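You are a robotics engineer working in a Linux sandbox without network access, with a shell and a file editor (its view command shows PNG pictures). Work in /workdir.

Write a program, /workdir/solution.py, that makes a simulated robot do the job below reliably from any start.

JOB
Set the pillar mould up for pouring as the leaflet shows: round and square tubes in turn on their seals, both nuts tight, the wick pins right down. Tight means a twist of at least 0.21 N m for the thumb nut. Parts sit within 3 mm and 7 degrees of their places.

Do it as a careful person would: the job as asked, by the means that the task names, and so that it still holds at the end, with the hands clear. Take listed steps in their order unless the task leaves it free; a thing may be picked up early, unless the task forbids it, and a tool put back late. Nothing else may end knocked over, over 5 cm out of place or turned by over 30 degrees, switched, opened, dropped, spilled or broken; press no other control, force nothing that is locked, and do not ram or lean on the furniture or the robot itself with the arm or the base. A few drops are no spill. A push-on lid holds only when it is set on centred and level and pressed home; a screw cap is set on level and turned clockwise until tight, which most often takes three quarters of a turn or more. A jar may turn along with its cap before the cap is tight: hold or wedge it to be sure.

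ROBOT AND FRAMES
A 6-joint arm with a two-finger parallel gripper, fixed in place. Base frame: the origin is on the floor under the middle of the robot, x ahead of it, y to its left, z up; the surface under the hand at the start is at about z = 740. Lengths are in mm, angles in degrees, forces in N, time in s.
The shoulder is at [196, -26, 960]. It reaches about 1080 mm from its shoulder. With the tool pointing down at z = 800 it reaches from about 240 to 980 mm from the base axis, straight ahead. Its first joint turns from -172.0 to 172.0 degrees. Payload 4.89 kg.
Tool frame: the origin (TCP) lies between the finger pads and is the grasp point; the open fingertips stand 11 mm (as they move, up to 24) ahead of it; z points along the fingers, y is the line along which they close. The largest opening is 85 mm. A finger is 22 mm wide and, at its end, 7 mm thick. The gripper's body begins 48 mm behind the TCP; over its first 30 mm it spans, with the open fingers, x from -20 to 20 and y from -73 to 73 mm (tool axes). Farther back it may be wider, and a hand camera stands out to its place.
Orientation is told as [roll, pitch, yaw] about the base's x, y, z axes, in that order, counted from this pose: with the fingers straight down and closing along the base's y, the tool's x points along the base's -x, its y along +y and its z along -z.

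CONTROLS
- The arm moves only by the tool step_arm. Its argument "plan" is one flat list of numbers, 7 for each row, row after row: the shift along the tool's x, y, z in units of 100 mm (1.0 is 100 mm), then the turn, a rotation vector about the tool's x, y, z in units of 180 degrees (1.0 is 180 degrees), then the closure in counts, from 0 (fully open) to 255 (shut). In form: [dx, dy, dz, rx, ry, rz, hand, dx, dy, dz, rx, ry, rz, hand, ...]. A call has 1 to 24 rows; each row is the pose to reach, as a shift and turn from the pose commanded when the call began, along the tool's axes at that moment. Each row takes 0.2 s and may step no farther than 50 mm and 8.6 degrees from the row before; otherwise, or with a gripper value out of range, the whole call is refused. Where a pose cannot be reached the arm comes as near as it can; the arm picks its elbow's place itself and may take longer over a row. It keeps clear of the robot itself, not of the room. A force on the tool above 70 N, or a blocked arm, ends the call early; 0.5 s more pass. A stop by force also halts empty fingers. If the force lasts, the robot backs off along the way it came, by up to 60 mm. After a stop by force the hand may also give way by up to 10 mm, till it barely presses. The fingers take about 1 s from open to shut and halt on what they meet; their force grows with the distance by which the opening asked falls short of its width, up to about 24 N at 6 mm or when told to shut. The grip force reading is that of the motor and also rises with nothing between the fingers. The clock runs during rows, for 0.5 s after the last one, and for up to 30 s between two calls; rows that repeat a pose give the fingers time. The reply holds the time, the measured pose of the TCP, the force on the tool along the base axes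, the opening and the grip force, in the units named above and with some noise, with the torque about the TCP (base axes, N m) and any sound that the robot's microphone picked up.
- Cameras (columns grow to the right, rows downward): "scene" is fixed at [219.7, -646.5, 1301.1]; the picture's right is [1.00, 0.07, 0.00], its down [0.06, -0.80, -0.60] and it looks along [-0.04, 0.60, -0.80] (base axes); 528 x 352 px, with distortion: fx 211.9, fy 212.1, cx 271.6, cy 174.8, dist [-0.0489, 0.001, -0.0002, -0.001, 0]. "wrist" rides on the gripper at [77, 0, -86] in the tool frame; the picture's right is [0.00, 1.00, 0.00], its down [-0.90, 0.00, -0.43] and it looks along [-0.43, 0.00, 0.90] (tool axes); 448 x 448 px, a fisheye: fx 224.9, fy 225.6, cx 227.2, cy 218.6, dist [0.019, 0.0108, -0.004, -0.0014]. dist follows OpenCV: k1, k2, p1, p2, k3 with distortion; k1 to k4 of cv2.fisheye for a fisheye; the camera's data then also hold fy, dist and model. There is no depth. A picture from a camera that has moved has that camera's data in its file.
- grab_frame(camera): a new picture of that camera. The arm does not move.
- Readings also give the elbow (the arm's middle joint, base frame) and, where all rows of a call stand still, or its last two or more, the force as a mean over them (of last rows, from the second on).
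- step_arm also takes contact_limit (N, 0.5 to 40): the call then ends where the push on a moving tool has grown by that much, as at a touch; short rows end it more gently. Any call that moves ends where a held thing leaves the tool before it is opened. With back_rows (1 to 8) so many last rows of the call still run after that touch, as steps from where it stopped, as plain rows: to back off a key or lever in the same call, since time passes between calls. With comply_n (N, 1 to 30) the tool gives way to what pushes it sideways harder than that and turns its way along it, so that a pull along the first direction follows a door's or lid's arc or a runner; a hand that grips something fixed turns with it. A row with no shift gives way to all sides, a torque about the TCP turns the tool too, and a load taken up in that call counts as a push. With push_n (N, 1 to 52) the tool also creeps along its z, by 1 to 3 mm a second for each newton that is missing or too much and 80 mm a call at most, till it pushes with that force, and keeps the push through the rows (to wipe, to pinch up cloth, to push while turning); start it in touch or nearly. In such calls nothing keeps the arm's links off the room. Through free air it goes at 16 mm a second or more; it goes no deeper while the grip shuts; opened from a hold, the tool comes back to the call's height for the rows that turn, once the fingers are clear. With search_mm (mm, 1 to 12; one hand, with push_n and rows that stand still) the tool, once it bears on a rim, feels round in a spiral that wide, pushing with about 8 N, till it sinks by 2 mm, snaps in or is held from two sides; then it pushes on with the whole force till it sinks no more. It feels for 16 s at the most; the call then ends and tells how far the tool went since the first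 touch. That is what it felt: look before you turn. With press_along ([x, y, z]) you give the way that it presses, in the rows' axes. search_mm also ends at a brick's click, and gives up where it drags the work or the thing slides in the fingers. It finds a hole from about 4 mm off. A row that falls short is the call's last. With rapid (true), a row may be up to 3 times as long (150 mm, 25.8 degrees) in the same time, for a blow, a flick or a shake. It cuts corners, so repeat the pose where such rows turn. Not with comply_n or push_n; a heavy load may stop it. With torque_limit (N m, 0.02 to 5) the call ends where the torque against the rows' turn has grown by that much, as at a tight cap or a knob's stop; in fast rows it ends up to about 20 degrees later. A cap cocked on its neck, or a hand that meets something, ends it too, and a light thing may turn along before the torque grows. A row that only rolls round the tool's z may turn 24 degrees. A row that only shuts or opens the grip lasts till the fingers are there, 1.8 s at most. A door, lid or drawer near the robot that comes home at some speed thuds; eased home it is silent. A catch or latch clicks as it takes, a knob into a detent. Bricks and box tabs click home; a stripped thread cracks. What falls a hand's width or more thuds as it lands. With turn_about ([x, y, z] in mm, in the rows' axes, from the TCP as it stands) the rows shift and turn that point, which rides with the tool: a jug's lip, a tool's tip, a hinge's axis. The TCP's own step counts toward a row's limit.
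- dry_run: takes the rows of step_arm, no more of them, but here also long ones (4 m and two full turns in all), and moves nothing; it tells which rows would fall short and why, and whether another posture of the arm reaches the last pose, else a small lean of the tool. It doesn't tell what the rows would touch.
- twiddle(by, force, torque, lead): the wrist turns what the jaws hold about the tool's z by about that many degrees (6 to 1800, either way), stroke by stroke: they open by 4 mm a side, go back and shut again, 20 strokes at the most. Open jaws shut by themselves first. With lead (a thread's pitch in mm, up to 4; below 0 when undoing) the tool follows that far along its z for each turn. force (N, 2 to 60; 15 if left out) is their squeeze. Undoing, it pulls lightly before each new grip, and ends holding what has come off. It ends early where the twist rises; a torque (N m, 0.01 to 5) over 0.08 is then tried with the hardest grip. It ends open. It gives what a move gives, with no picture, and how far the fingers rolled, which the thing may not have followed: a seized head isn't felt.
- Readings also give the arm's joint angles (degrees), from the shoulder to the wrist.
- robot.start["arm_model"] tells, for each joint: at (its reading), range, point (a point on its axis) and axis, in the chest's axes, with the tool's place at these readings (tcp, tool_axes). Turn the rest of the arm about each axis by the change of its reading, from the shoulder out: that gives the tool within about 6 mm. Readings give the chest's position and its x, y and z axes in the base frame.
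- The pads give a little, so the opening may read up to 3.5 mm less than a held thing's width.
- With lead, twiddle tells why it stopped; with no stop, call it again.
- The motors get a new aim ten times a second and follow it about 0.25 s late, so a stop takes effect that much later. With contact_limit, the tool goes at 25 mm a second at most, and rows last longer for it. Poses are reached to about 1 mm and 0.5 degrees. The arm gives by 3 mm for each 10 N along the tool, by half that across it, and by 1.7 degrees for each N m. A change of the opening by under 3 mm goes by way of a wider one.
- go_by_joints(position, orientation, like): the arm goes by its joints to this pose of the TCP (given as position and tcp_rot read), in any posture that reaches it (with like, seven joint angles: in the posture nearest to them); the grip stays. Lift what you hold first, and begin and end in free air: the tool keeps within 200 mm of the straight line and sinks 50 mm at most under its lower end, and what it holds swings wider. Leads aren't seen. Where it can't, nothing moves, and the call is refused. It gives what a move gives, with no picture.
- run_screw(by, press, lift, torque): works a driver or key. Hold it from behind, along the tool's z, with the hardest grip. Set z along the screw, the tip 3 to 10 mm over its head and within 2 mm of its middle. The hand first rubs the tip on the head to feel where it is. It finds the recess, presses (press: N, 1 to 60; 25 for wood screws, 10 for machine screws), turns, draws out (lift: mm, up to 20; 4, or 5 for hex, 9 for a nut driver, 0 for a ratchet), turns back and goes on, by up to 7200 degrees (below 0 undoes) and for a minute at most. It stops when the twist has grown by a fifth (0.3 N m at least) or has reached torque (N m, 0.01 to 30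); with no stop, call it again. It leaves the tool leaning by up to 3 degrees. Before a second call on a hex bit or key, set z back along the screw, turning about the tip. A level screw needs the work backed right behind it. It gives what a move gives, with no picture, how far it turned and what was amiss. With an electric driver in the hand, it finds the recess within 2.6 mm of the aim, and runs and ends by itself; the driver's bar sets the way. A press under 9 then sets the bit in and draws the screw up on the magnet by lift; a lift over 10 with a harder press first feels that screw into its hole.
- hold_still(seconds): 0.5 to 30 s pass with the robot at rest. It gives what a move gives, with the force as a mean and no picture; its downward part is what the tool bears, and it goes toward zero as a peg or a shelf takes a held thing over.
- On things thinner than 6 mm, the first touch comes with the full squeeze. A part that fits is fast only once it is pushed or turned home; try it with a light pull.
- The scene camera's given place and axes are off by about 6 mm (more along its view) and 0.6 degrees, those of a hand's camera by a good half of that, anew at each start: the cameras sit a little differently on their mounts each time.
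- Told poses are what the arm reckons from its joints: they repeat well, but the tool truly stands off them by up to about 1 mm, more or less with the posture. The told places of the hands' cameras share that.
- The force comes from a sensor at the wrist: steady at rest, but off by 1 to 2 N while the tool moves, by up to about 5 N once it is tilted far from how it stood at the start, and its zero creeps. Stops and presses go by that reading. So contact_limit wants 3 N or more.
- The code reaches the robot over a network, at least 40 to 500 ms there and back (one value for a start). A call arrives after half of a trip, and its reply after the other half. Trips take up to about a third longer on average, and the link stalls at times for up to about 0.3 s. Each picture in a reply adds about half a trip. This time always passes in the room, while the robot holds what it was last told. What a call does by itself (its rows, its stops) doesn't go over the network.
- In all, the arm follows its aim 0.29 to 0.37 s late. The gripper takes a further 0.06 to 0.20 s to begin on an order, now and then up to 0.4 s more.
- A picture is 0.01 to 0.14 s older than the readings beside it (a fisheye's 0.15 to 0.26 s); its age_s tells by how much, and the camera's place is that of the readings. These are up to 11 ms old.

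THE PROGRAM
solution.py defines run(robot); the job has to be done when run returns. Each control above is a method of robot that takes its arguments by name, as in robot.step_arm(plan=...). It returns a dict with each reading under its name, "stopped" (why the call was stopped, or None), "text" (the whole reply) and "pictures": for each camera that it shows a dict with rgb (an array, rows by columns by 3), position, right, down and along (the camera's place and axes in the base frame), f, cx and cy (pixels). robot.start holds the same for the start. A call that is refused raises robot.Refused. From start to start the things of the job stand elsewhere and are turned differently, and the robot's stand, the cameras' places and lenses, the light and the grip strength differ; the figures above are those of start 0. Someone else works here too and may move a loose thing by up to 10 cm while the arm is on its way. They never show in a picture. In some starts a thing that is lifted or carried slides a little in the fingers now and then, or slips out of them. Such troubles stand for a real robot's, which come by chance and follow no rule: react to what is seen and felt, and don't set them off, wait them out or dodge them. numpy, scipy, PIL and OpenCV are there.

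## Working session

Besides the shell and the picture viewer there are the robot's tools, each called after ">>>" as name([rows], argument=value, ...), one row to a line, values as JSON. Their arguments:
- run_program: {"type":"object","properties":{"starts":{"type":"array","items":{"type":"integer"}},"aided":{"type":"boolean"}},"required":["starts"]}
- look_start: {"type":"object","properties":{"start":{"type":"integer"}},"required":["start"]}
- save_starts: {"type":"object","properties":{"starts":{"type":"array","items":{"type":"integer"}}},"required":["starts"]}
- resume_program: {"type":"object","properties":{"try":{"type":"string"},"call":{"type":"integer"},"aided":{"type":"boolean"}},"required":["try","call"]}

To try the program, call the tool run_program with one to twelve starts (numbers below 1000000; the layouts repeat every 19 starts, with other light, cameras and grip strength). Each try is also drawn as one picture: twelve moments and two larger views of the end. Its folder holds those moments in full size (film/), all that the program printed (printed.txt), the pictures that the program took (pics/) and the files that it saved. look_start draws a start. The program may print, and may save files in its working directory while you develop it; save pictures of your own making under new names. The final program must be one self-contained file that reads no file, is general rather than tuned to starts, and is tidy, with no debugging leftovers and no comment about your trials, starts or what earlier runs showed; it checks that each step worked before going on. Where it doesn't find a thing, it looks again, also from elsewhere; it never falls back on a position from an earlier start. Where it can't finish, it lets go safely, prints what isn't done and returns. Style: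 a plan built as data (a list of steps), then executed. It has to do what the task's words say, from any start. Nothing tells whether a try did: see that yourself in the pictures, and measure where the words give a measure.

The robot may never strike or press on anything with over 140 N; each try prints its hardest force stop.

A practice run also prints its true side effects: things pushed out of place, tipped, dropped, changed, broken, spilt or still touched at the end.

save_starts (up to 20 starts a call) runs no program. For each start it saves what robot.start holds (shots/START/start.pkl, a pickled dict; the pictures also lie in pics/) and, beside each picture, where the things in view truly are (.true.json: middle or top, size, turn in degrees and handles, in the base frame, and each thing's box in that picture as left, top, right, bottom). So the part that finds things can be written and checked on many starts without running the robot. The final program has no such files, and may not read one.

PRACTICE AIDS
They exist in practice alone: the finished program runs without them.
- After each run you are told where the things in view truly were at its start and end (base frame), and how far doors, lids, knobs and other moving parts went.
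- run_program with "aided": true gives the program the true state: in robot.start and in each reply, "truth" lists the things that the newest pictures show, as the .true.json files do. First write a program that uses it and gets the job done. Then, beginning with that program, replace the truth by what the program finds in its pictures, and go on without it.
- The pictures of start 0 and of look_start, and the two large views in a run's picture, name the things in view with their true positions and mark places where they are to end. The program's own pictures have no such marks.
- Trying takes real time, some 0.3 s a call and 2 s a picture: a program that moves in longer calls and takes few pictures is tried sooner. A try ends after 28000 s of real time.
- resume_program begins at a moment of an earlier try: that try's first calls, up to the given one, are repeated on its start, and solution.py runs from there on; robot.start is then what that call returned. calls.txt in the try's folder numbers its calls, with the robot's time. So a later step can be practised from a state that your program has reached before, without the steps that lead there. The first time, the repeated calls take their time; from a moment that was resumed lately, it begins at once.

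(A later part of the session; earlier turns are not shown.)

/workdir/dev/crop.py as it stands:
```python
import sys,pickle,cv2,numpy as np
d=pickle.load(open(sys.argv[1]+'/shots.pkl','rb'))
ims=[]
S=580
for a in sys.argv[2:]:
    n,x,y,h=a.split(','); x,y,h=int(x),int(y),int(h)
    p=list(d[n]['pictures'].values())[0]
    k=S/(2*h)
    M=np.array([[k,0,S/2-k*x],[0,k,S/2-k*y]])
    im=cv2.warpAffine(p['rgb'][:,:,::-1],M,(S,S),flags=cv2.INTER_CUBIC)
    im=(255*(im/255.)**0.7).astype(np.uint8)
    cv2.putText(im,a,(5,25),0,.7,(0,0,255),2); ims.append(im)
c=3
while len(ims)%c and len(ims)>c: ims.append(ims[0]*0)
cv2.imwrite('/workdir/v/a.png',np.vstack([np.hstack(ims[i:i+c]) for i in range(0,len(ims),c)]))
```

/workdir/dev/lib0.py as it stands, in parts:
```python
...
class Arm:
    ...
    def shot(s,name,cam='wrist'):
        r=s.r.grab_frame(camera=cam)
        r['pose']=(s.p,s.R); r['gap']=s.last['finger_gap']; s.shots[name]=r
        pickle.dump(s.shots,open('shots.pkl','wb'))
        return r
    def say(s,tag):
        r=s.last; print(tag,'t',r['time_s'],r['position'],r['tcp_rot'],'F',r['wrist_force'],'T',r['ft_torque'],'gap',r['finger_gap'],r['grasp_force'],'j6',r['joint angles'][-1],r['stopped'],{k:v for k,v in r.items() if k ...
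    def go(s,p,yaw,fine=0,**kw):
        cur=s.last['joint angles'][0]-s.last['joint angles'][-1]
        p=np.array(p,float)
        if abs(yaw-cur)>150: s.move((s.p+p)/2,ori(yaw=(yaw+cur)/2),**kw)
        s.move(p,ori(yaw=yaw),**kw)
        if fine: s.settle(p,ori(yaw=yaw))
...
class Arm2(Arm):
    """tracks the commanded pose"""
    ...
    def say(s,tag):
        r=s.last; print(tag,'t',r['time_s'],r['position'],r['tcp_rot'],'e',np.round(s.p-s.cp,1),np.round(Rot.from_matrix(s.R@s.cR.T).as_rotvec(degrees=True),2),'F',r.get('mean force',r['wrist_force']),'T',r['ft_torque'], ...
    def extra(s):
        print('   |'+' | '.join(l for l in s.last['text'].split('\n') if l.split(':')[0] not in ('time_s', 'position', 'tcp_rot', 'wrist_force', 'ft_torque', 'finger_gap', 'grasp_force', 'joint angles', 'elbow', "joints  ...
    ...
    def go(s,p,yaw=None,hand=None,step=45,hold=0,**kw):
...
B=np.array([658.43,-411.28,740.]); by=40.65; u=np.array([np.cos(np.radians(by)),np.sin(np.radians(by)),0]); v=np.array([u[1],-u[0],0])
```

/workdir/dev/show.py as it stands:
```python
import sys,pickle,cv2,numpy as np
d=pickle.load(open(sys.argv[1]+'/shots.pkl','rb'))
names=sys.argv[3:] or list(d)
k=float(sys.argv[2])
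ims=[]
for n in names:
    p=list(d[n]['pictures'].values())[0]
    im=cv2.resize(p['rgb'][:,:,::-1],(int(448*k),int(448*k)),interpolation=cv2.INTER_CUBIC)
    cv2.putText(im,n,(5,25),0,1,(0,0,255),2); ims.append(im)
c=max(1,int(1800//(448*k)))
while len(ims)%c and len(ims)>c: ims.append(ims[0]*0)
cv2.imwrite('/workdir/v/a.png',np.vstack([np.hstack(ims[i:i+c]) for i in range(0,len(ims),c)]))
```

```bash
cd /workdir; grep -v '^   |$' runs/008*/printed.txt | sed 's/stopped in row/stop/; s/: the force on the tool.*//' | cut -c1-210 ;  python3 dev/show.py runs/008_start1 1.0 n0a n0c n0t n0e p-2a p-2b p-2c p-2d p-2e p-1c p-1e n1e
```

```text
seat t 613.3 [658.2, -411.3, 858.9] [-0.2, -0.1, -139.4] e [-0.2 -0.   0. ] [ 0.09  0.21 -0.05] F [0.6, -0.2, -2.2] T [-0.04, 0.14, 0.03] gap 19.9 28.9 j6 94.3 stop 14
grip t 620.6 [475.7, -372.3, 766.8] [0.1, 0.1, -138.9] e [ 0.1  0.1 -0.8] [-0.01 -0.14  0.1 ] F [0.13, -0.71, 0.43] T [0.05, 0.02, 0.02] gap 28.8 29.5 j6 83.1 
hover t 625.8 [540.1, -512.8, 891.6] [-0.1, -0.1, 160.1] e [0.  0.1 0. ] [0.13 0.06 0.1 ] F [0.4, -1.3, -0.6] T [0.19, 0.05, 0.02] gap 28.8 28.2 j6 142.0 
  down t 628.2 [540.5, -513.4, 880.0] [0.0, -0.1, 160.1] e [ 0.4 -0.5  0. ] [0.03 0.09 0.1 ] F [0.0, -1.0, -0.1] T [0.15, -0.01, 0.02] gap 28.8 28.9 j6 142.0 stop 8
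   |stop 8
open t 629.7 [540.5, -513.4, 880.1] [0.0, -0.1, 160.1] e [ 0.4 -0.5  0.1] [0.03 0.09 0.1 ] F [0.16, -0.93, -0.07] T [0.17, 0.02, 0.02] gap 37.9 0.0 j6 142.0 
shut t 631.7 [540.5, -513.4, 880.1] [-0.1, -0.1, 160.1] e [ 0.4 -0.5  0.1] [0.13 0.06 0.1 ] F [0.04, -0.99, -0.12] T [0.13, 0.0, 0.01] gap 28.8 8.3 j6 142.1 
stroke 0 t 632.9 [540.2, -513.7, 880.0] [-0.2, -0.1, 126.4] e [ 0.1 -0.8  1.1] [ 2.40e-01  6.00e-02 -8.16e+01] F [3.5, -0.8, 0.0] T [0.07, 0.0, 0.04] gap 28.8 8.7 j6 175.6 
   |out of reach, approached as far as the arm can: row 2 (row 2: joint 6 at its end (1 is at the shoulder); short by 1.0 mm and 15.0 degrees)
[[540.0, -513.0, 861.0, -130.0]]
shut t 639.8 [539.5, -514.0, 880.8] [-0.1, -0.1, 78.7] e [-0.6 -1.1  1.9] [ 1.50e-01 -4.00e-02 -8.13e+01] F [2.5, -1.66, 0.16] T [0.11, 0.0, 0.0] gap 29.5 11.3 j6 -136.7 
stroke 1 t 644.8 [539.1, -512.1, 879.8] [-0.2, -0.3, 126.4] e [-1.   0.8  2. ] [  0.28   0.27 -81.6 ] F [-1.6, 4.7, -0.2] T [0.26, -0.04, 0.03] gap 28.3 9.0 j6 175.6 
[[540.0, -513.0, 860.0, -69.0]]
shut t 652.1 [539.7, -513.9, 879.7] [-0.2, 0.0, 78.6] e [-0.4 -1.   1.9] [  0.11  -0.19 -81.4 ] F [2.59, -1.35, 1.14] T [0.13, 0.02, 0.0] gap 29.5 10.9 j6 -136.6 
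stroke 2 t 657.5 [539.3, -512.9, 878.5] [-0.5, -0.1, 126.7] e [-0.8  0.   1.7] [ 5.60e-01 -1.00e-02 -8.13e+01] F [0.8, 2.7, 0.3] T [0.16, 0.0, 0.04] gap 29.3 10.6 j6 175.3 
[[540.0, -513.0, 859.0, -15.0]]
shut t 664.1 [539.8, -513.9, 878.2] [-0.2, -0.1, 78.5] e [-0.3 -1.   1.4] [  0.2   -0.14 -81.5 ] F [2.6, -1.72, 0.15] T [0.13, 0.04, 0.0] gap 29.5 11.5 j6 -136.6 
stroke 3 t 668.7 [540.2, -513.5, 877.3] [-0.1, 0.4, 126.3] e [ 0.1 -0.6  1.6] [ 1.00e-02 -4.50e-01 -8.17e+01] F [3.0, -1.4, -0.7] T [0.06, 0.0, 0.04] gap 29.5 11.6 j6 175.7 
[[540.0, -513.0, 858.0, 33.0]]
shut t 675.6 [539.6, -513.4, 877.0] [-0.5, -0.2, 78.6] e [-0.5 -0.5  1.3] [  0.46  -0.37 -81.4 ] F [2.56, -1.72, 0.05] T [0.11, -0.07, 0.0] gap 28.8 8.4 j6 -136.7 
stroke 4 t 679.8 [539.9, -513.2, 875.8] [-0.3, 0.1, 126.9] e [-0.2 -0.3  1.2] [  0.3   -0.18 -81.1 ] F [3.6, 0.6, -0.1] T [0.08, -0.08, 0.04] gap 28.3 8.9 j6 175.0 
[[540.0, -513.0, 857.0, 82.0]]
shut t 686.8 [539.7, -513.4, 876.3] [-0.2, -0.2, 78.4] e [-0.4 -0.5  1.7] [ 3.00e-01 -8.00e-02 -8.16e+01] F [2.53, -1.9, -0.07] T [0.11, 0.0, -0.02] gap 29.5 10.9 j6 -136.4 
stroke 5 t 692.1 [539.0, -512.3, 875.0] [-0.3, 0.1, 126.3] e [-1.1  0.6  1.5] [  0.29  -0.18 -81.7 ] F [1.4, 2.6, 0.9] T [0.2, -0.02, 0.03] gap 28.3 7.8 j6 175.6 
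[[540.0, -513.0, 855.0, 141.0]]
shut t 699.6 [539.6, -513.4, 875.0] [-0.2, -0.1, 78.6] e [-0.5 -0.5  1.5] [  0.2   -0.14 -81.4 ] F [2.45, -1.77, -0.33] T [0.09, -0.02, -0.01] gap 29.5 11.2 j6 -136.7 
stroke 6 t 705.0 [539.3, -512.5, 873.7] [-0.3, 0.1, 126.7] e [-0.8  0.4  1.3] [  0.29  -0.18 -81.3 ] F [1.4, 2.7, 0.0] T [0.15, 0.05, 0.04] gap 29.3 10.3 j6 175.3 
[[540.0, -513.0, 854.0, -166.0]]
shut t 711.9 [539.7, -513.5, 874.1] [-0.2, 0.0, 78.6] e [-0.4 -0.6  1.7] [  0.11  -0.19 -81.4 ] F [2.49, -1.63, -0.59] T [0.12, 0.02, 0.0] gap 29.5 10.9 j6 -136.7 
stroke 7 t 717.6 [540.0, -513.4, 873.1] [-0.2, 0.1, 126.6] e [-0.1 -0.5  1.7] [  0.19  -0.15 -81.4 ] F [0.7, -0.7, 0.1] T [0.13, -0.01, 0.02] gap 29.5 11.2 j6 175.4 stop 13: the torque grew by the amount a
   |stop 13: the torque grew by the amount asked; the commanded pose is now the measured one
free t 722.2 [539.9, -513.6, 873.1] [0.1, 0.5, -138.8] e [-0.2 -0.7  1.7] [  0.52  -0.19 -81.2 ] F [0.72, -1.44, 0.2] T [0.22, 0.09, 0.02] gap 37.9 0.1 j6 80.7 
[[540.0, -513.0, 853.0, -117.0]]
shut t 723.8 [539.7, -513.4, 873.2] [0.1, 0.5, -138.7] e [-0.4 -0.5  1.8] [  0.52  -0.18 -81.1 ] F [0.26, -0.7, 0.33] T [0.19, 0.13, 0.03] gap 29.3 28.8 j6 80.6 
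slow t 725.0 [539.7, -513.3, 873.2] [0.1, 0.3, -142.6] e [-0.4 -0.4  1.8] [  0.3   -0.17 -81.  ] F [-0.2, -1.4, -0.2] T [0.17, -0.02, 0.09] gap 29.3 28.8 j6 84.5 
slow t 726.2 [539.7, -513.3, 873.2] [0.1, 0.3, -146.7] e [-0.4 -0.4  1.8] [  0.28  -0.2  -81.1 ] F [-0.1, -1.0, -0.1] T [0.14, -0.03, 0.1] gap 29.3 28.4 j6 88.7 
slow t 727.4 [539.7, -513.3, 873.2] [0.1, 0.3, -150.5] e [-0.4 -0.4  1.8] [  0.27  -0.21 -80.9 ] F [0.7, -0.9, -0.2] T [0.14, 0.1, 0.1] gap 29.3 29.1 j6 92.5 
slow t 728.6 [539.7, -513.3, 873.2] [0.1, 0.3, -154.7] e [-0.4 -0.4  1.8] [  0.25  -0.23 -81.1 ] F [0.6, -0.6, -0.4] T [0.09, 0.08, 0.1] gap 29.3 28.4 j6 96.7 
slow t 729.8 [539.7, -513.3, 873.2] [0.0, 0.3, -158.7] e [-0.4 -0.4  1.8] [  0.29  -0.15 -81.1 ] F [0.5, -1.3, -0.5] T [0.18, 0.06, 0.11] gap 29.3 28.9 j6 100.7 
slow t 731.0 [539.7, -513.2, 873.2] [0.0, 0.3, -162.5] e [-0.4 -0.3  1.8] [  0.28  -0.17 -80.9 ] F [-0.3, -1.2, -0.4] T [0.16, -0.06, 0.11] gap 29.3 28.4 j6 104.5 
slow t 732.2 [539.7, -513.2, 873.1] [0.0, 0.3, -166.7] e [-0.4 -0.3  1.7] [  0.26  -0.19 -81.1 ] F [0.4, -1.5, -0.1] T [0.21, 0.06, 0.12] gap 29.3 28.9 j6 108.7 
slow t 733.4 [539.7, -513.2, 873.1] [0.0, 0.3, -170.5] e [-0.4 -0.3  1.7] [  0.25  -0.21 -80.9 ] F [0.2, -0.8, -0.1] T [0.12, 0.02, 0.11] gap 29.3 29.2 j6 112.5 
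slow t 734.6 [539.7, -513.2, 873.1] [0.0, 0.3, -174.7] e [-0.4 -0.3  1.7] [  0.23  -0.23 -81.1 ] F [0.1, -1.4, -0.1] T [0.17, 0.01, 0.1] gap 29.3 28.8 j6 116.7 
slow t 735.8 [539.7, -513.2, 873.1] [0.0, 0.3, -178.5] e [-0.4 -0.3  1.7] [  0.22  -0.24 -80.9 ] F [0.3, -0.7, 0.0] T [0.11, 0.04, 0.11] gap 29.3 28.8 j6 120.5 
slow t 737.0 [539.7, -513.2, 873.1] [0.0, 0.2, 177.3] e [-0.4 -0.3  1.7] [  0.13  -0.17 -81.1 ] F [-0.1, -1.6, -0.1] T [0.2, -0.02, 0.12] gap 29.3 28.8 j6 124.7 
slow t 738.2 [539.7, -513.2, 873.1] [0.0, 0.2, 173.4] e [-0.4 -0.3  1.7] [  0.12  -0.18 -81.  ] F [0.3, -1.4, -0.2] T [0.21, 0.03, 0.12] gap 29.3 29.2 j6 128.6 
slow t 739.4 [539.7, -513.2, 873.1] [0.0, 0.2, 169.3] e [-0.4 -0.3  1.7] [  0.11  -0.19 -81.1 ] F [0.3, -1.5, 0.0] T [0.23, 0.04, 0.12] gap 29.3 28.8 j6 132.7 
slow t 740.6 [539.7, -513.2, 873.0] [0.0, 0.2, 165.5] e [-0.4 -0.3  1.6] [  0.1  -0.2 -80.9] F [0.3, -1.1, -0.5] T [0.16, 0.02, 0.13] gap 29.3 29.0 j6 136.5 
still t 741.8 [539.7, -513.1, 873.0] [0.0, 0.2, 165.5] e [-0.4 -0.2  1.6] [  0.1  -0.2 -80.9] F [0.24, -1.32, -0.5] T [0.22, 0.04, 0.11] gap 29.3 28.8 j6 136.5 
[]
261.9622571468353
grip t 753.0 [408.4, -590.7, 801.1] [2.3, 0.9, 139.7] e [-179.6   62.3   33.5] [ -2.5  -1.  -81.3] F [-5.9, -5.55, 66.16] T [-0.13, 0.87, 0.08] gap 31.7 23.8 j6 150.2 
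hover t 757.2 [522.8, -624.7, 894.0] [-0.5, 0.2, 121.1] e [-254.  -315.     2.4] [  0.26  -0.48 -38.9 ] F [0.4, -1.2, -0.1] T [0.18, 0.04, 0.03] gap 10.1 26.0 j6 175.4 
  down t 760.1 [522.5, -624.5, 875.9] [-0.5, 0.2, 121.1] e [-254.3 -314.8    2.3] [  0.26  -0.48 -38.9 ] F [0.0, -1.2, -0.2] T [0.18, -0.01, 0.01] gap 10.1 26.6 j6 175.3 
open t 761.9 [522.5, -624.6, 875.4] [-0.5, 0.2, 121.1] e [-254.3 -314.9    1.8] [  0.26  -0.48 -38.9 ] F [-0.06, -1.49, 0.01] T [0.26, -0.03, 0.01] gap 37.2 0.1 j6 175.3 
shut t 763.5 [522.5, -624.6, 875.4] [-0.5, 0.2, 121.1] e [-254.3 -314.9    1.8] [  0.26  -0.48 -38.9 ] F [-0.06, -1.37, 0.09] T [0.16, -0.01, 0.02] gap 26.4 0.1 j6 175.3 
stroke 0 t 764.5 [522.5, -624.6, 875.4] [-0.5, 0.2, 121.1] e [-254.3 -314.9    2.9] [  0.47  -0.36 -86.9 ] F [0.0, -1.0, -0.3] T [0.15, -0.01, 0.02] gap 26.4 0.1 j6 175.3 
   |out of reach, approached as far as the arm can: row 1 (row 1: joint 6 at its end (1 is at the shoulder); short by 1.0 mm and 24.0 degrees)
[[540.0, -513.0, 853.0, -172.0], [588.0, -653.0, 747.0, -56.0]]
shut t 770.5 [522.6, -624.8, 875.5] [-0.2, -0.5, 73.2] e [-254.2 -315.1    3. ] [ 5.90e-01  5.00e-02 -8.68e+01] F [0.3, -1.24, 0.02] T [0.22, 0.05, 0.02] gap 26.4 0.1 j6 -136.8 
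stroke 1 t 774.0 [522.5, -624.9, 874.9] [-0.5, 0.4, 120.9] e [-254.3 -315.2    3.5] [  0.41  -0.57 -87.1 ] F [0.5, -1.0, 0.6] T [0.14, 0.06, 0.01] gap 26.4 0.0 j6 175.5 
[[540.0, -513.0, 853.0, -172.0], [588.0, -653.0, 747.0, -56.0]]
shut t 780.2 [522.5, -624.8, 874.7] [-0.2, -0.5, 73.2] e [-254.3 -315.1    3.3] [ 5.90e-01  5.00e-02 -8.68e+01] F [0.3, -0.84, -0.06] T [0.13, 0.01, 0.01] gap 26.4 0.1 j6 -136.8 
stroke 2 t 783.6 [522.6, -624.8, 873.9] [-0.5, 0.4, 120.9] e [-254.2 -315.1    3.5] [  0.41  -0.57 -87.1 ] F [0.1, -1.2, -0.3] T [0.17, 0.0, 0.03] gap 26.4 0.0 j6 175.5 
[[540.0, -513.0, 853.0, -172.0], [588.0, -653.0, 747.0, -56.0]]
shut t 789.8 [522.2, -624.6, 873.7] [-0.5, -0.5, 73.1] e [-254.6 -314.9    3.3] [  0.74  -0.25 -86.9 ] F [0.04, -1.09, 0.7] T [0.16, -0.03, 0.02] gap 26.4 0.1 j6 -136.8 
stroke 3 t 793.6 [522.2, -624.8, 872.6] [-0.5, 0.1, 121.1] e [-254.6 -315.1    3.3] [  0.5   -0.25 -86.9 ] F [0.4, -1.2, 0.5] T [0.17, 0.04, 0.02] gap 26.4 0.1 j6 175.2 
[[540.0, -513.0, 853.0, -172.0], [588.0, -653.0, 747.0, -56.0]]
shut t 800.0 [522.2, -624.8, 872.5] [-0.3, -0.4, 73.2] e [-254.6 -315.1    3.2] [  0.54  -0.1  -86.8 ] F [-0.23, -1.06, 0.37] T [0.15, -0.01, 0.01] gap 26.4 0.1 j6 -136.8 
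stroke 4 t 803.5 [522.2, -624.9, 871.6] [-0.6, 0.1, 121.1] e [-254.6 -315.2    3.4] [  0.61  -0.28 -86.9 ] F [-0.7, -1.4, -0.1] T [0.2, -0.12, 0.01] gap 26.4 0.0 j6 175.3 
[[540.0, -513.0, 853.0, -172.0], [588.0, -653.0, 747.0, -56.0]]
shut t 810.1 [522.4, -625.0, 871.5] [-0.4, -0.3, 73.0] e [-254.4 -315.3    3.3] [  0.49  -0.25 -87.  ] F [-0.24, -1.34, -0.27] T [0.19, -0.05, 0.02] gap 26.4 0.0 j6 -136.6 
stroke 5 t 813.5 [522.2, -625.1, 870.7] [-0.6, 0.1, 121.0] e [-254.6 -315.4    3.6] [  0.61  -0.28 -87.  ] F [0.2, -0.8, -0.1] T [0.13, 0.01, 0.02] gap 26.4 0.0 j6 175.3 
[[540.0, -513.0, 853.0, -172.0], [588.0, -653.0, 747.0, -56.0]]
shut t 819.9 [522.4, -624.9, 870.4] [-0.4, -0.3, 73.0] e [-254.4 -315.2    3.3] [  0.49  -0.25 -87.  ] F [0.32, -1.29, 0.02] T [0.2, 0.06, 0.01] gap 26.4 0.0 j6 -136.6 
stroke 6 t 823.3 [522.1, -625.1, 869.4] [-0.7, 0.1, 121.1] e [-254.7 -315.4    3.4] [  0.71  -0.31 -86.9 ] F [-0.3, -1.2, 0.3] T [0.18, -0.05, 0.02] gap 26.4 0.1 j6 175.2 
[[540.0, -513.0, 853.0, -172.0], [588.0, -653.0, 747.0, -56.0]]
shut t 829.7 [522.2, -625.1, 869.5] [-0.4, -0.4, 73.1] e [-254.6 -315.4    3.5] [  0.59  -0.2  -86.9 ] F [-0.57, -0.99, -0.26] T [0.15, -0.09, 0.02] gap 26.4 0.1 j6 -136.7 
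stroke 7 t 833.1 [522.3, -624.5, 867.8] [-0.5, 0.0, 121.1] e [-254.5 -314.8    2.8] [  0.53  -0.15 -86.9 ] F [-0.6, -0.6, 0.3] T [0.09, -0.09, 0.02] gap 26.4 0.1 j6 175.4 
[[540.0, -513.0, 853.0, -172.0], [588.0, -653.0, 747.0, -56.0]]
shut t 839.5 [522.4, -624.9, 868.1] [-0.5, -0.6, 73.0] e [-254.4 -315.2    3.1] [  0.84  -0.2  -87.  ] F [0.01, -0.7, 0.13] T [0.11, 0.03, 0.01] gap 26.4 0.0 j6 -136.6 
stroke 8 t 842.9 [522.4, -625.3, 867.2] [-0.6, 0.2, 121.1] e [-254.4 -315.6    3.3] [  0.58  -0.39 -86.9 ] F [-0.1, -1.3, 0.3] T [0.19, -0.03, 0.02] gap 26.4 0.0 j6 175.2 
[[540.0, -513.0, 853.0, -172.0], [588.0, -653.0, 747.0, -56.0]]
shut t 848.9 [522.4, -625.0, 867.0] [-0.7, -0.4, 73.2] e [-254.4 -315.3    3.1] [  0.74  -0.49 -86.8 ] F [-0.21, -1.14, 0.51] T [0.19, 0.01, 0.02] gap 26.4 0.0 j6 -136.9 
stroke 9 t 852.3 [522.5, -625.2, 866.2] [-0.6, 0.2, 121.0] e [-254.3 -315.5    3.4] [  0.58  -0.39 -87.  ] F [0.0, -1.1, -0.6] T [0.15, -0.02, 0.01] gap 26.4 0.1 j6 175.3 
[[540.0, -513.0, 853.0, -172.0], [588.0, -653.0, 747.0, -56.0]]
shut t 858.6 [522.8, -625.1, 866.0] [-0.3, -0.4, 73.2] e [-254.  -315.4    3.2] [  0.54  -0.1  -86.8 ] F [0.01, -0.78, 0.24] T [0.1, -0.02, 0.01] gap 26.4 0.1 j6 -136.8 
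stroke 10 t 862.4 [522.5, -625.0, 864.3] [-0.6, 0.2, 121.0] e [-254.3 -315.3    2.6] [  0.58  -0.39 -87.  ] F [-1.1, -1.2, 0.4] T [0.18, -0.16, 0.01] gap 26.4 0.1 j6 175.4 
[[540.0, -513.0, 853.0, -172.0], [588.0, -653.0, 747.0, -56.0]]
shut t 868.7 [522.4, -625.2, 864.9] [-0.5, -0.5, 73.0] e [-254.4 -315.5    3.2] [  0.74  -0.25 -87.  ] F [0.55, -0.93, -0.21] T [0.15, 0.03, 0.01] gap 26.4 0.0 j6 -136.6 
stroke 11 t 872.1 [522.4, -624.9, 864.0] [-0.6, 0.1, 121.1] e [-254.4 -315.2    3.4] [  0.61  -0.28 -86.9 ] F [-0.2, -1.2, 0.0] T [0.18, -0.04, 0.01] gap 26.4 0.0 j6 175.3 
[[540.0, -513.0, 853.0, -172.0], [588.0, -653.0, 747.0, -56.0]]
free t 881.8 [522.3, -624.7, 863.7] [0.5, 0.4, -138.8] e [-254.5 -315.     3.1] [  0.39  -0.59 -86.7 ] F [-0.17, -1.49, 0.17] T [0.25, -0.03, 0.0] gap 37.7 0.0 j6 75.2 
[[540.0, -513.0, 853.0, -172.0]]
tw t 885.0 [522.4, -624.7, 863.6] [0.5, 0.4, -138.8] e [-254.4 -315.     3. ] [  0.39  -0.59 -86.7 ] F [-0.23, -1.61, 0.12] T [0.25, -0.06, 0.01] gap 0.0 23.3 j6 75.2 the jaws are shut, and hold nothing
   |mean force: [-0.23, -1.61, 0.12] | fingers rolled: 0.0 | strokes: 0 | stopped: the jaws are shut, and hold nothing
[[540.0, -513.0, 853.0, -172.0]]
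385.4596812725067
grip t 892.9 [397.2, -590.5, 860.4] [0.1, 0.2, -49.3] e [0.2 0.5 0.4] [ 0.22  0.06 -0.3 ] F [-0.32, -1.05, 0.12] T [0.21, -0.05, 0.02] gap 0.0 22.9 j6 -22.4 
lift t 894.7 [396.8, -590.6, 985.4] [0.1, 0.2, -49.3] e [-0.2  0.4  0.4] [ 0.22  0.06 -0.3 ] F [0.5, -0.9, 0.1] T [0.13, 0.08, -0.01] gap 0.0 23.4 j6 -22.4 
hover t 898.0 [571.1, -487.6, 964.4] [0.1, 0.2, -49.3] e [ 0.7 -0.8  0.4] [ 0.22  0.06 -0.3 ] F [-0.2, -1.0, 0.1] T [0.15, -0.04, 0.02] gap 0.0 23.1 j6 -5.3 
in t 900.5 [571.2, -487.6, 944.3] [0.1, 0.2, -49.3] e [ 0.8 -0.8  0.3] [ 0.22  0.06 -0.3 ] F [0.0, -0.9, 0.4] T [0.14, -0.01, 0.01] gap 0.0 23.6 j6 -5.3 
down t 904.6 [571.4, -487.0, 869.7] [0.1, 0.2, -49.3] e [ 1.  -0.2  0. ] [ 0.22  0.06 -0.3 ] F [0.4, -1.0, 0.5] T [0.12, 0.01, 0.02] gap 0.0 23.2 j6 -5.3 stop 18
   |stop 18
[[554.0, -588.0, 745.0, 732.0, 758.0], [436.0, -607.0, 799.0, 746.0, 852.0], [468.0, -641.0, 799.0, 746.0, 852.0], [498.0, -672.0, 799.0, 746.0, 852.0], [530.0, -704.0, 799.0, 746.0, 852.0]]
press t 912.1 [571.3, -487.0, 869.6] [0.1, 0.2, -49.3] e [ 0.9 -0.2 -0.1] [ 0.22  0.06 -0.3 ] F [0.0, -1.1, 0.4] T [0.14, 0.03, 0.02] gap 0.0 23.4 j6 -5.3 
grip t 917.9 [426.7, -622.1, 864.2] [0.0, -0.1, -49.3] e [-0.3 -0.1  4.2] [-0.08 -0.07 -0.3 ] F [0.65, -0.82, 7.39] T [0.09, -0.01, 0.0] gap 24.7 18.2 j6 -20.9 
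lift t 918.8 [426.7, -621.3, 859.4] [0.2, 0.3, -49.3] e [-0.3  0.7  0. ] [ 0.36  0.04 -0.3 ] F [-1.2, -0.5, 0.0] T [0.06, -0.18, 0.03] gap 0.0 23.2 j6 -20.9 stop 2: the held thing left the tool; th
hover t 922.6 [614.6, -450.0, 964.7] [0.2, 0.2, -49.3] e [ 0.2 -0.9  0.7] [ 0.28 -0.02 -0.3 ] F [-0.4, -1.4, 0.4] T [0.2, -0.06, 0.02] gap 0.0 23.5 j6 -0.6 
in t 925.0 [615.0, -450.3, 945.2] [0.2, 0.1, -49.3] e [ 0.6 -1.2  1.2] [ 0.21 -0.09 -0.3 ] F [0.0, -0.7, 0.3] T [0.1, -0.01, 0.02] gap 0.0 23.5 j6 -0.6 
down t 929.2 [615.5, -449.2, 869.8] [0.2, 0.2, -49.3] e [ 1.1 -0.1  0. ] [ 0.28 -0.02 -0.3 ] F [0.1, -1.2, 0.8] T [0.16, -0.01, 0.03] gap 0.0 24.4 j6 -0.6 stop 17
   |stop 17
[[554.0, -588.0, 745.0, 732.0, 758.0], [452.0, -590.0, 799.0, 746.0, 852.0], [481.0, -626.0, 799.0, 746.0, 852.0], [504.0, -663.0, 799.0, 746.0, 852.0], [530.0, -699.0, 799.0, 746.0, 852.0]]
press t 936.6 [614.3, -449.3, 870.5] [0.2, 0.1, -49.3] e [-0.1 -0.2  0.7] [ 0.21 -0.09 -0.3 ] F [-0.2, -1.0, 0.0] T [0.14, -0.04, 0.02] gap 0.0 18.9 j6 -0.6 
```

View /workdir/v/a.png

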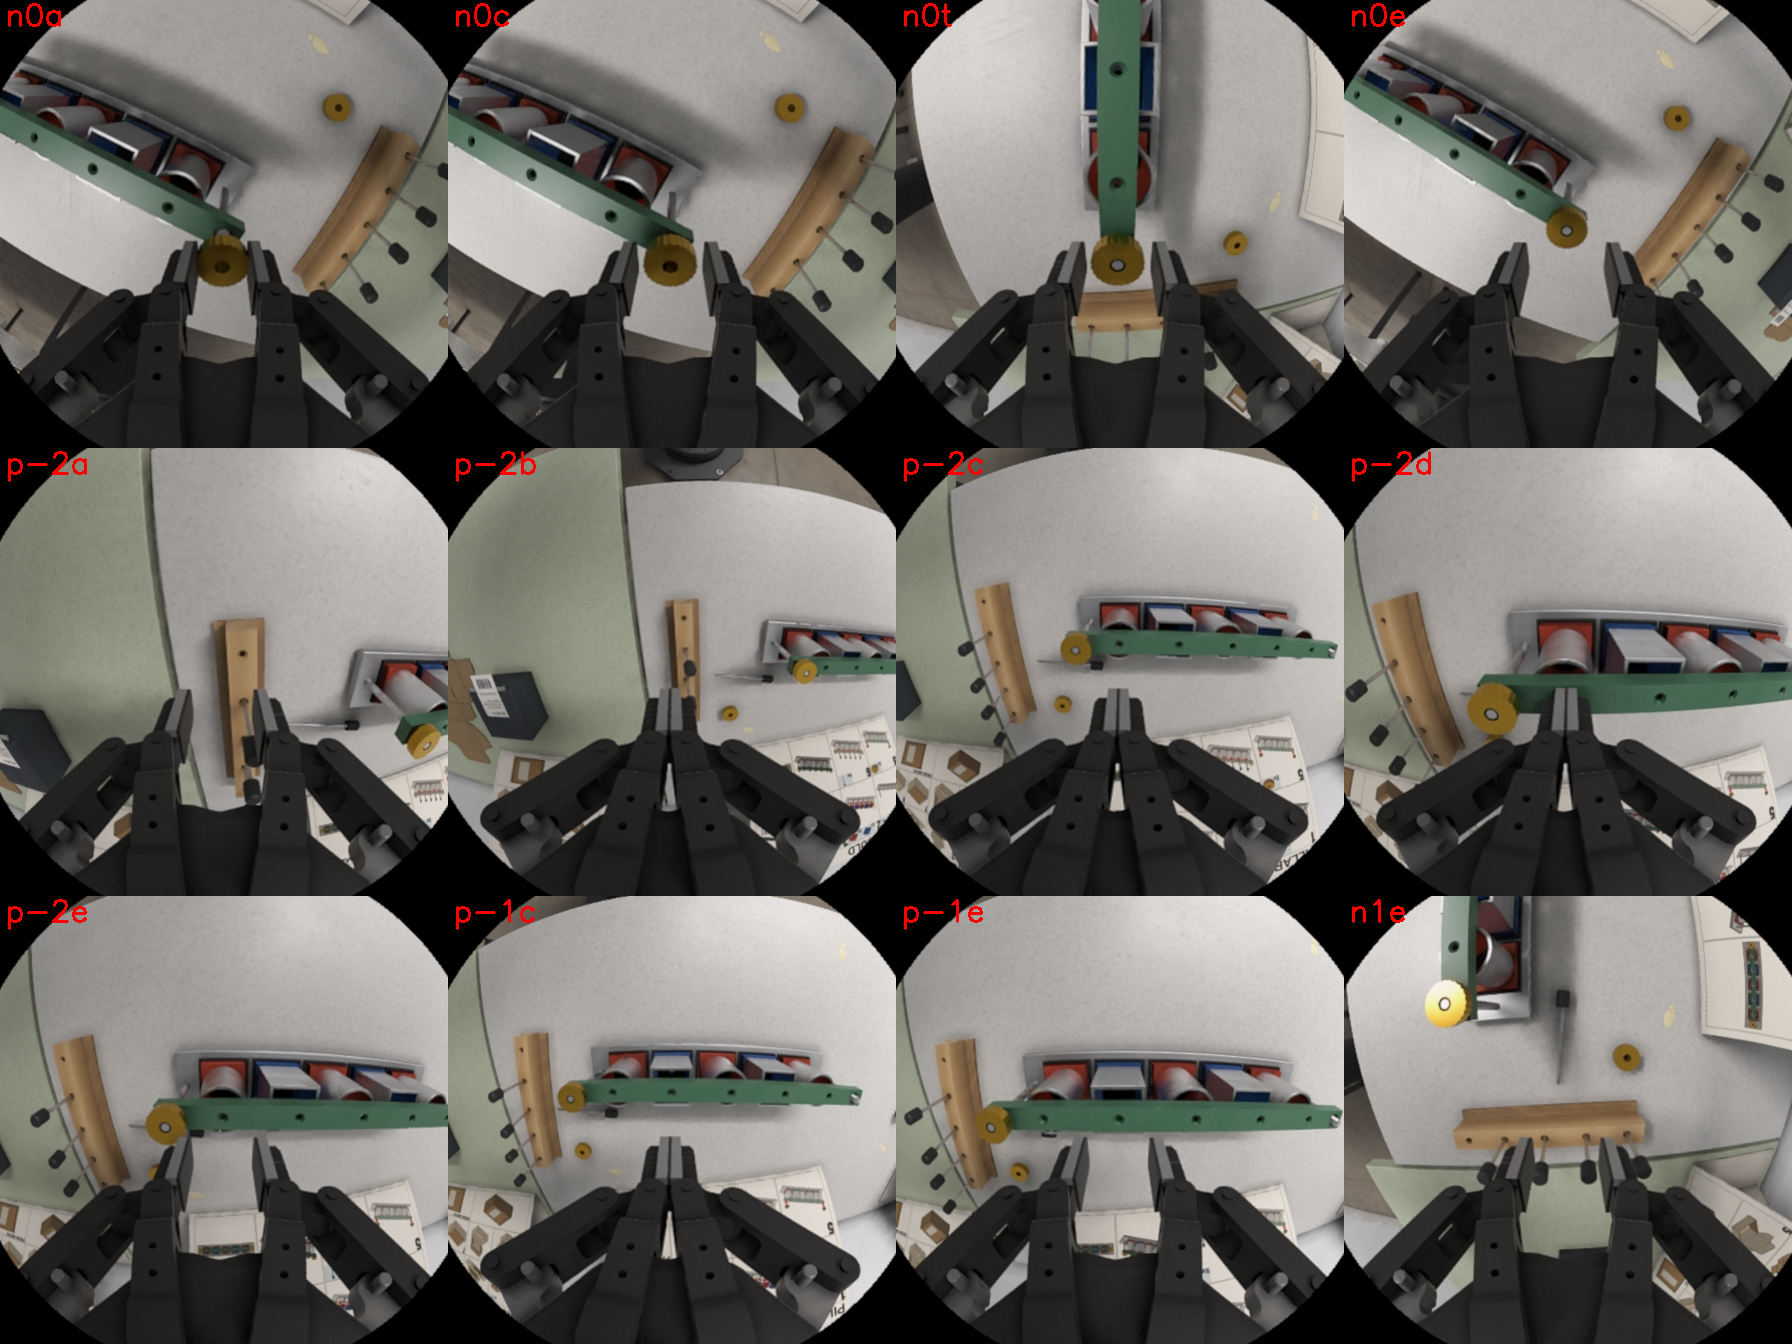

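```bash
cd /workdir
cat dev/lib0.py > solution.py; cat >> solution.py <<'EOF'
def run(robot):
    a=Arm2(robot); T=robot.start['truth']
    get=lambda n:[t for t in T if t['name']==n]
    b=get('mould base')[0]; B=np.array([*b['centre'][:2],740]); by=b['yaw']+180
    bear=np.degrees(np.arctan2(B[1],B[0]))
    a.go(B*[.95,.95,1]+340*Z,bear,hold=1); a.shot('hi')
    a.go(B+170*Z,by-90,hold=1); a.shot('c0')
    a.go(B+170*Z,by); a.go(B+70*Z,hold=1); a.shot('c1')
    a.go(B+70*Z,by-90,hold=1); a.shot('c2')
    a.go(B+70*Z,by-180,hold=1); a.shot('c3')
    a.go(B+170*Z)
    p=get('wick pin')[1]; a.go([*p['centre'][:2],900],by-180,hand=150,hold=1); a.shot('p0')
    a.go([*p['centre'][:2],900],by-90,hold=1); a.shot('p1')
    p=get('square mould seal')[1]; a.go([*p['centre'][:2],900],by-90,hand=60,hold=1); a.shot('s0')
    p=get('square mould tube')[0]; a.go([*p['centre'][:2],900],by-90,hold=1); a.shot('t0')
    p=get('square mould tube')[1]; a.go([*p['centre'][:2],920],by-90,hold=1); a.shot('t1')
    if np.linalg.norm(a.p-a.cp)>3: a.say('far'); a.extra()
EOF
```

```text
(no output)
```

```bash
cd /workdir; python3 -c "
import json,numpy as np
for s in range(19):
    t=json.load(open(f'/workdir/shots/{s}/pics/000_scene.true.json'))['things']
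    r=[(round(np.hypot(x['centre'][0]-60,x['centre'][1])),x['name']) for x in t]
    print(s,min(r),sorted(r)[-2:], max(a for a in r if 'pin' in a[1])[0], set(x['tilt'] for x in t))
"
```

```text
0 (440, 'square mould seal') [(735, 'wick pin'), (819, 'square mould tube')] 735 {0, 1}
1 (544, 'square mould seal') [(853, 'wick pin'), (919, 'square mould tube')] 853 {0, 1}
2 (555, 'square mould seal') [(970, 'round mould tube'), (1035, 'square mould tube')] 826 {0, 1}
3 (522, 'round mould seal') [(860, 'wick pin'), (1004, 'square mould tube')] 860 {0, 1}
4 (463, 'square mould seal') [(817, 'round mould tube'), (866, 'square mould tube')] 779 {0, 1}
5 (420, 'round mould seal') [(795, 'square mould tube'), (811, 'round mould tube')] 671 {0, 1}
6 (523, 'round mould seal') [(831, 'round mould tube'), (1007, 'square mould tube')] 830 {0, 1}
7 (529, 'square mould seal') [(867, 'round mould tube'), (1019, 'square mould tube')] 763 {0, 1}
8 (537, 'round mould seal') [(859, 'round mould tube'), (996, 'square mould tube')] 804 {0, 1}
9 (515, 'square mould seal') [(813, 'round mould tube'), (889, 'square mould tube')] 738 {0, 1}
10 (559, 'square mould seal') [(921, 'round mould tube'), (1005, 'square mould tube')] 867 {0, 1}
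11 (533, 'square mould seal') [(923, 'round mould tube'), (1048, 'square mould tube')] 887 {0, 1}
12 (484, 'round mould seal') [(829, 'round mould tube'), (887, 'square mould tube')] 745 {0, 1}
13 (365, 'round mould seal') [(713, 'wick pin'), (737, 'square mould tube')] 713 {0, 1}
14 (384, 'round mould seal') [(679, 'round mould tube'), (847, 'square mould tube')] 656 {0, 1}
15 (531, 'round mould seal') [(884, 'wick pin'), (922, 'square mould tube')] 884 {0, 1}
16 (488, 'round mould seal') [(846, 'round mould tube'), (868, 'square mould tube')] 706 {0, 1}
17 (570, 'square mould seal') [(897, 'round mould tube'), (898, 'clamp bar')] 784 {0, 1}
18 (482, 'round mould seal') [(868, 'round mould tube'), (912, 'square mould tube')] 841 {0, 1}
```

```bash
cd /workdir; python3 - <<'EOF'
s=open('solution.py').read()
s=s.replace("    b=get('mould base')[0]","""    def near(p):
        q=np.array(p['centre'][:2])-[60,0]; return q*min(1,880/np.linalg.norm(q))+[60,0]
    b=get('mould base')[0]""").replace("*p['centre'][:2]","*near(p)")
s=s.replace("get('square mould seal')[1]","get('square mould seal')[-1]").replace("get('square mould tube')[1]","get('square mould tube')[-1]")
open('solution.py','w').write(s)
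EOF
```

```text
(no output)
```

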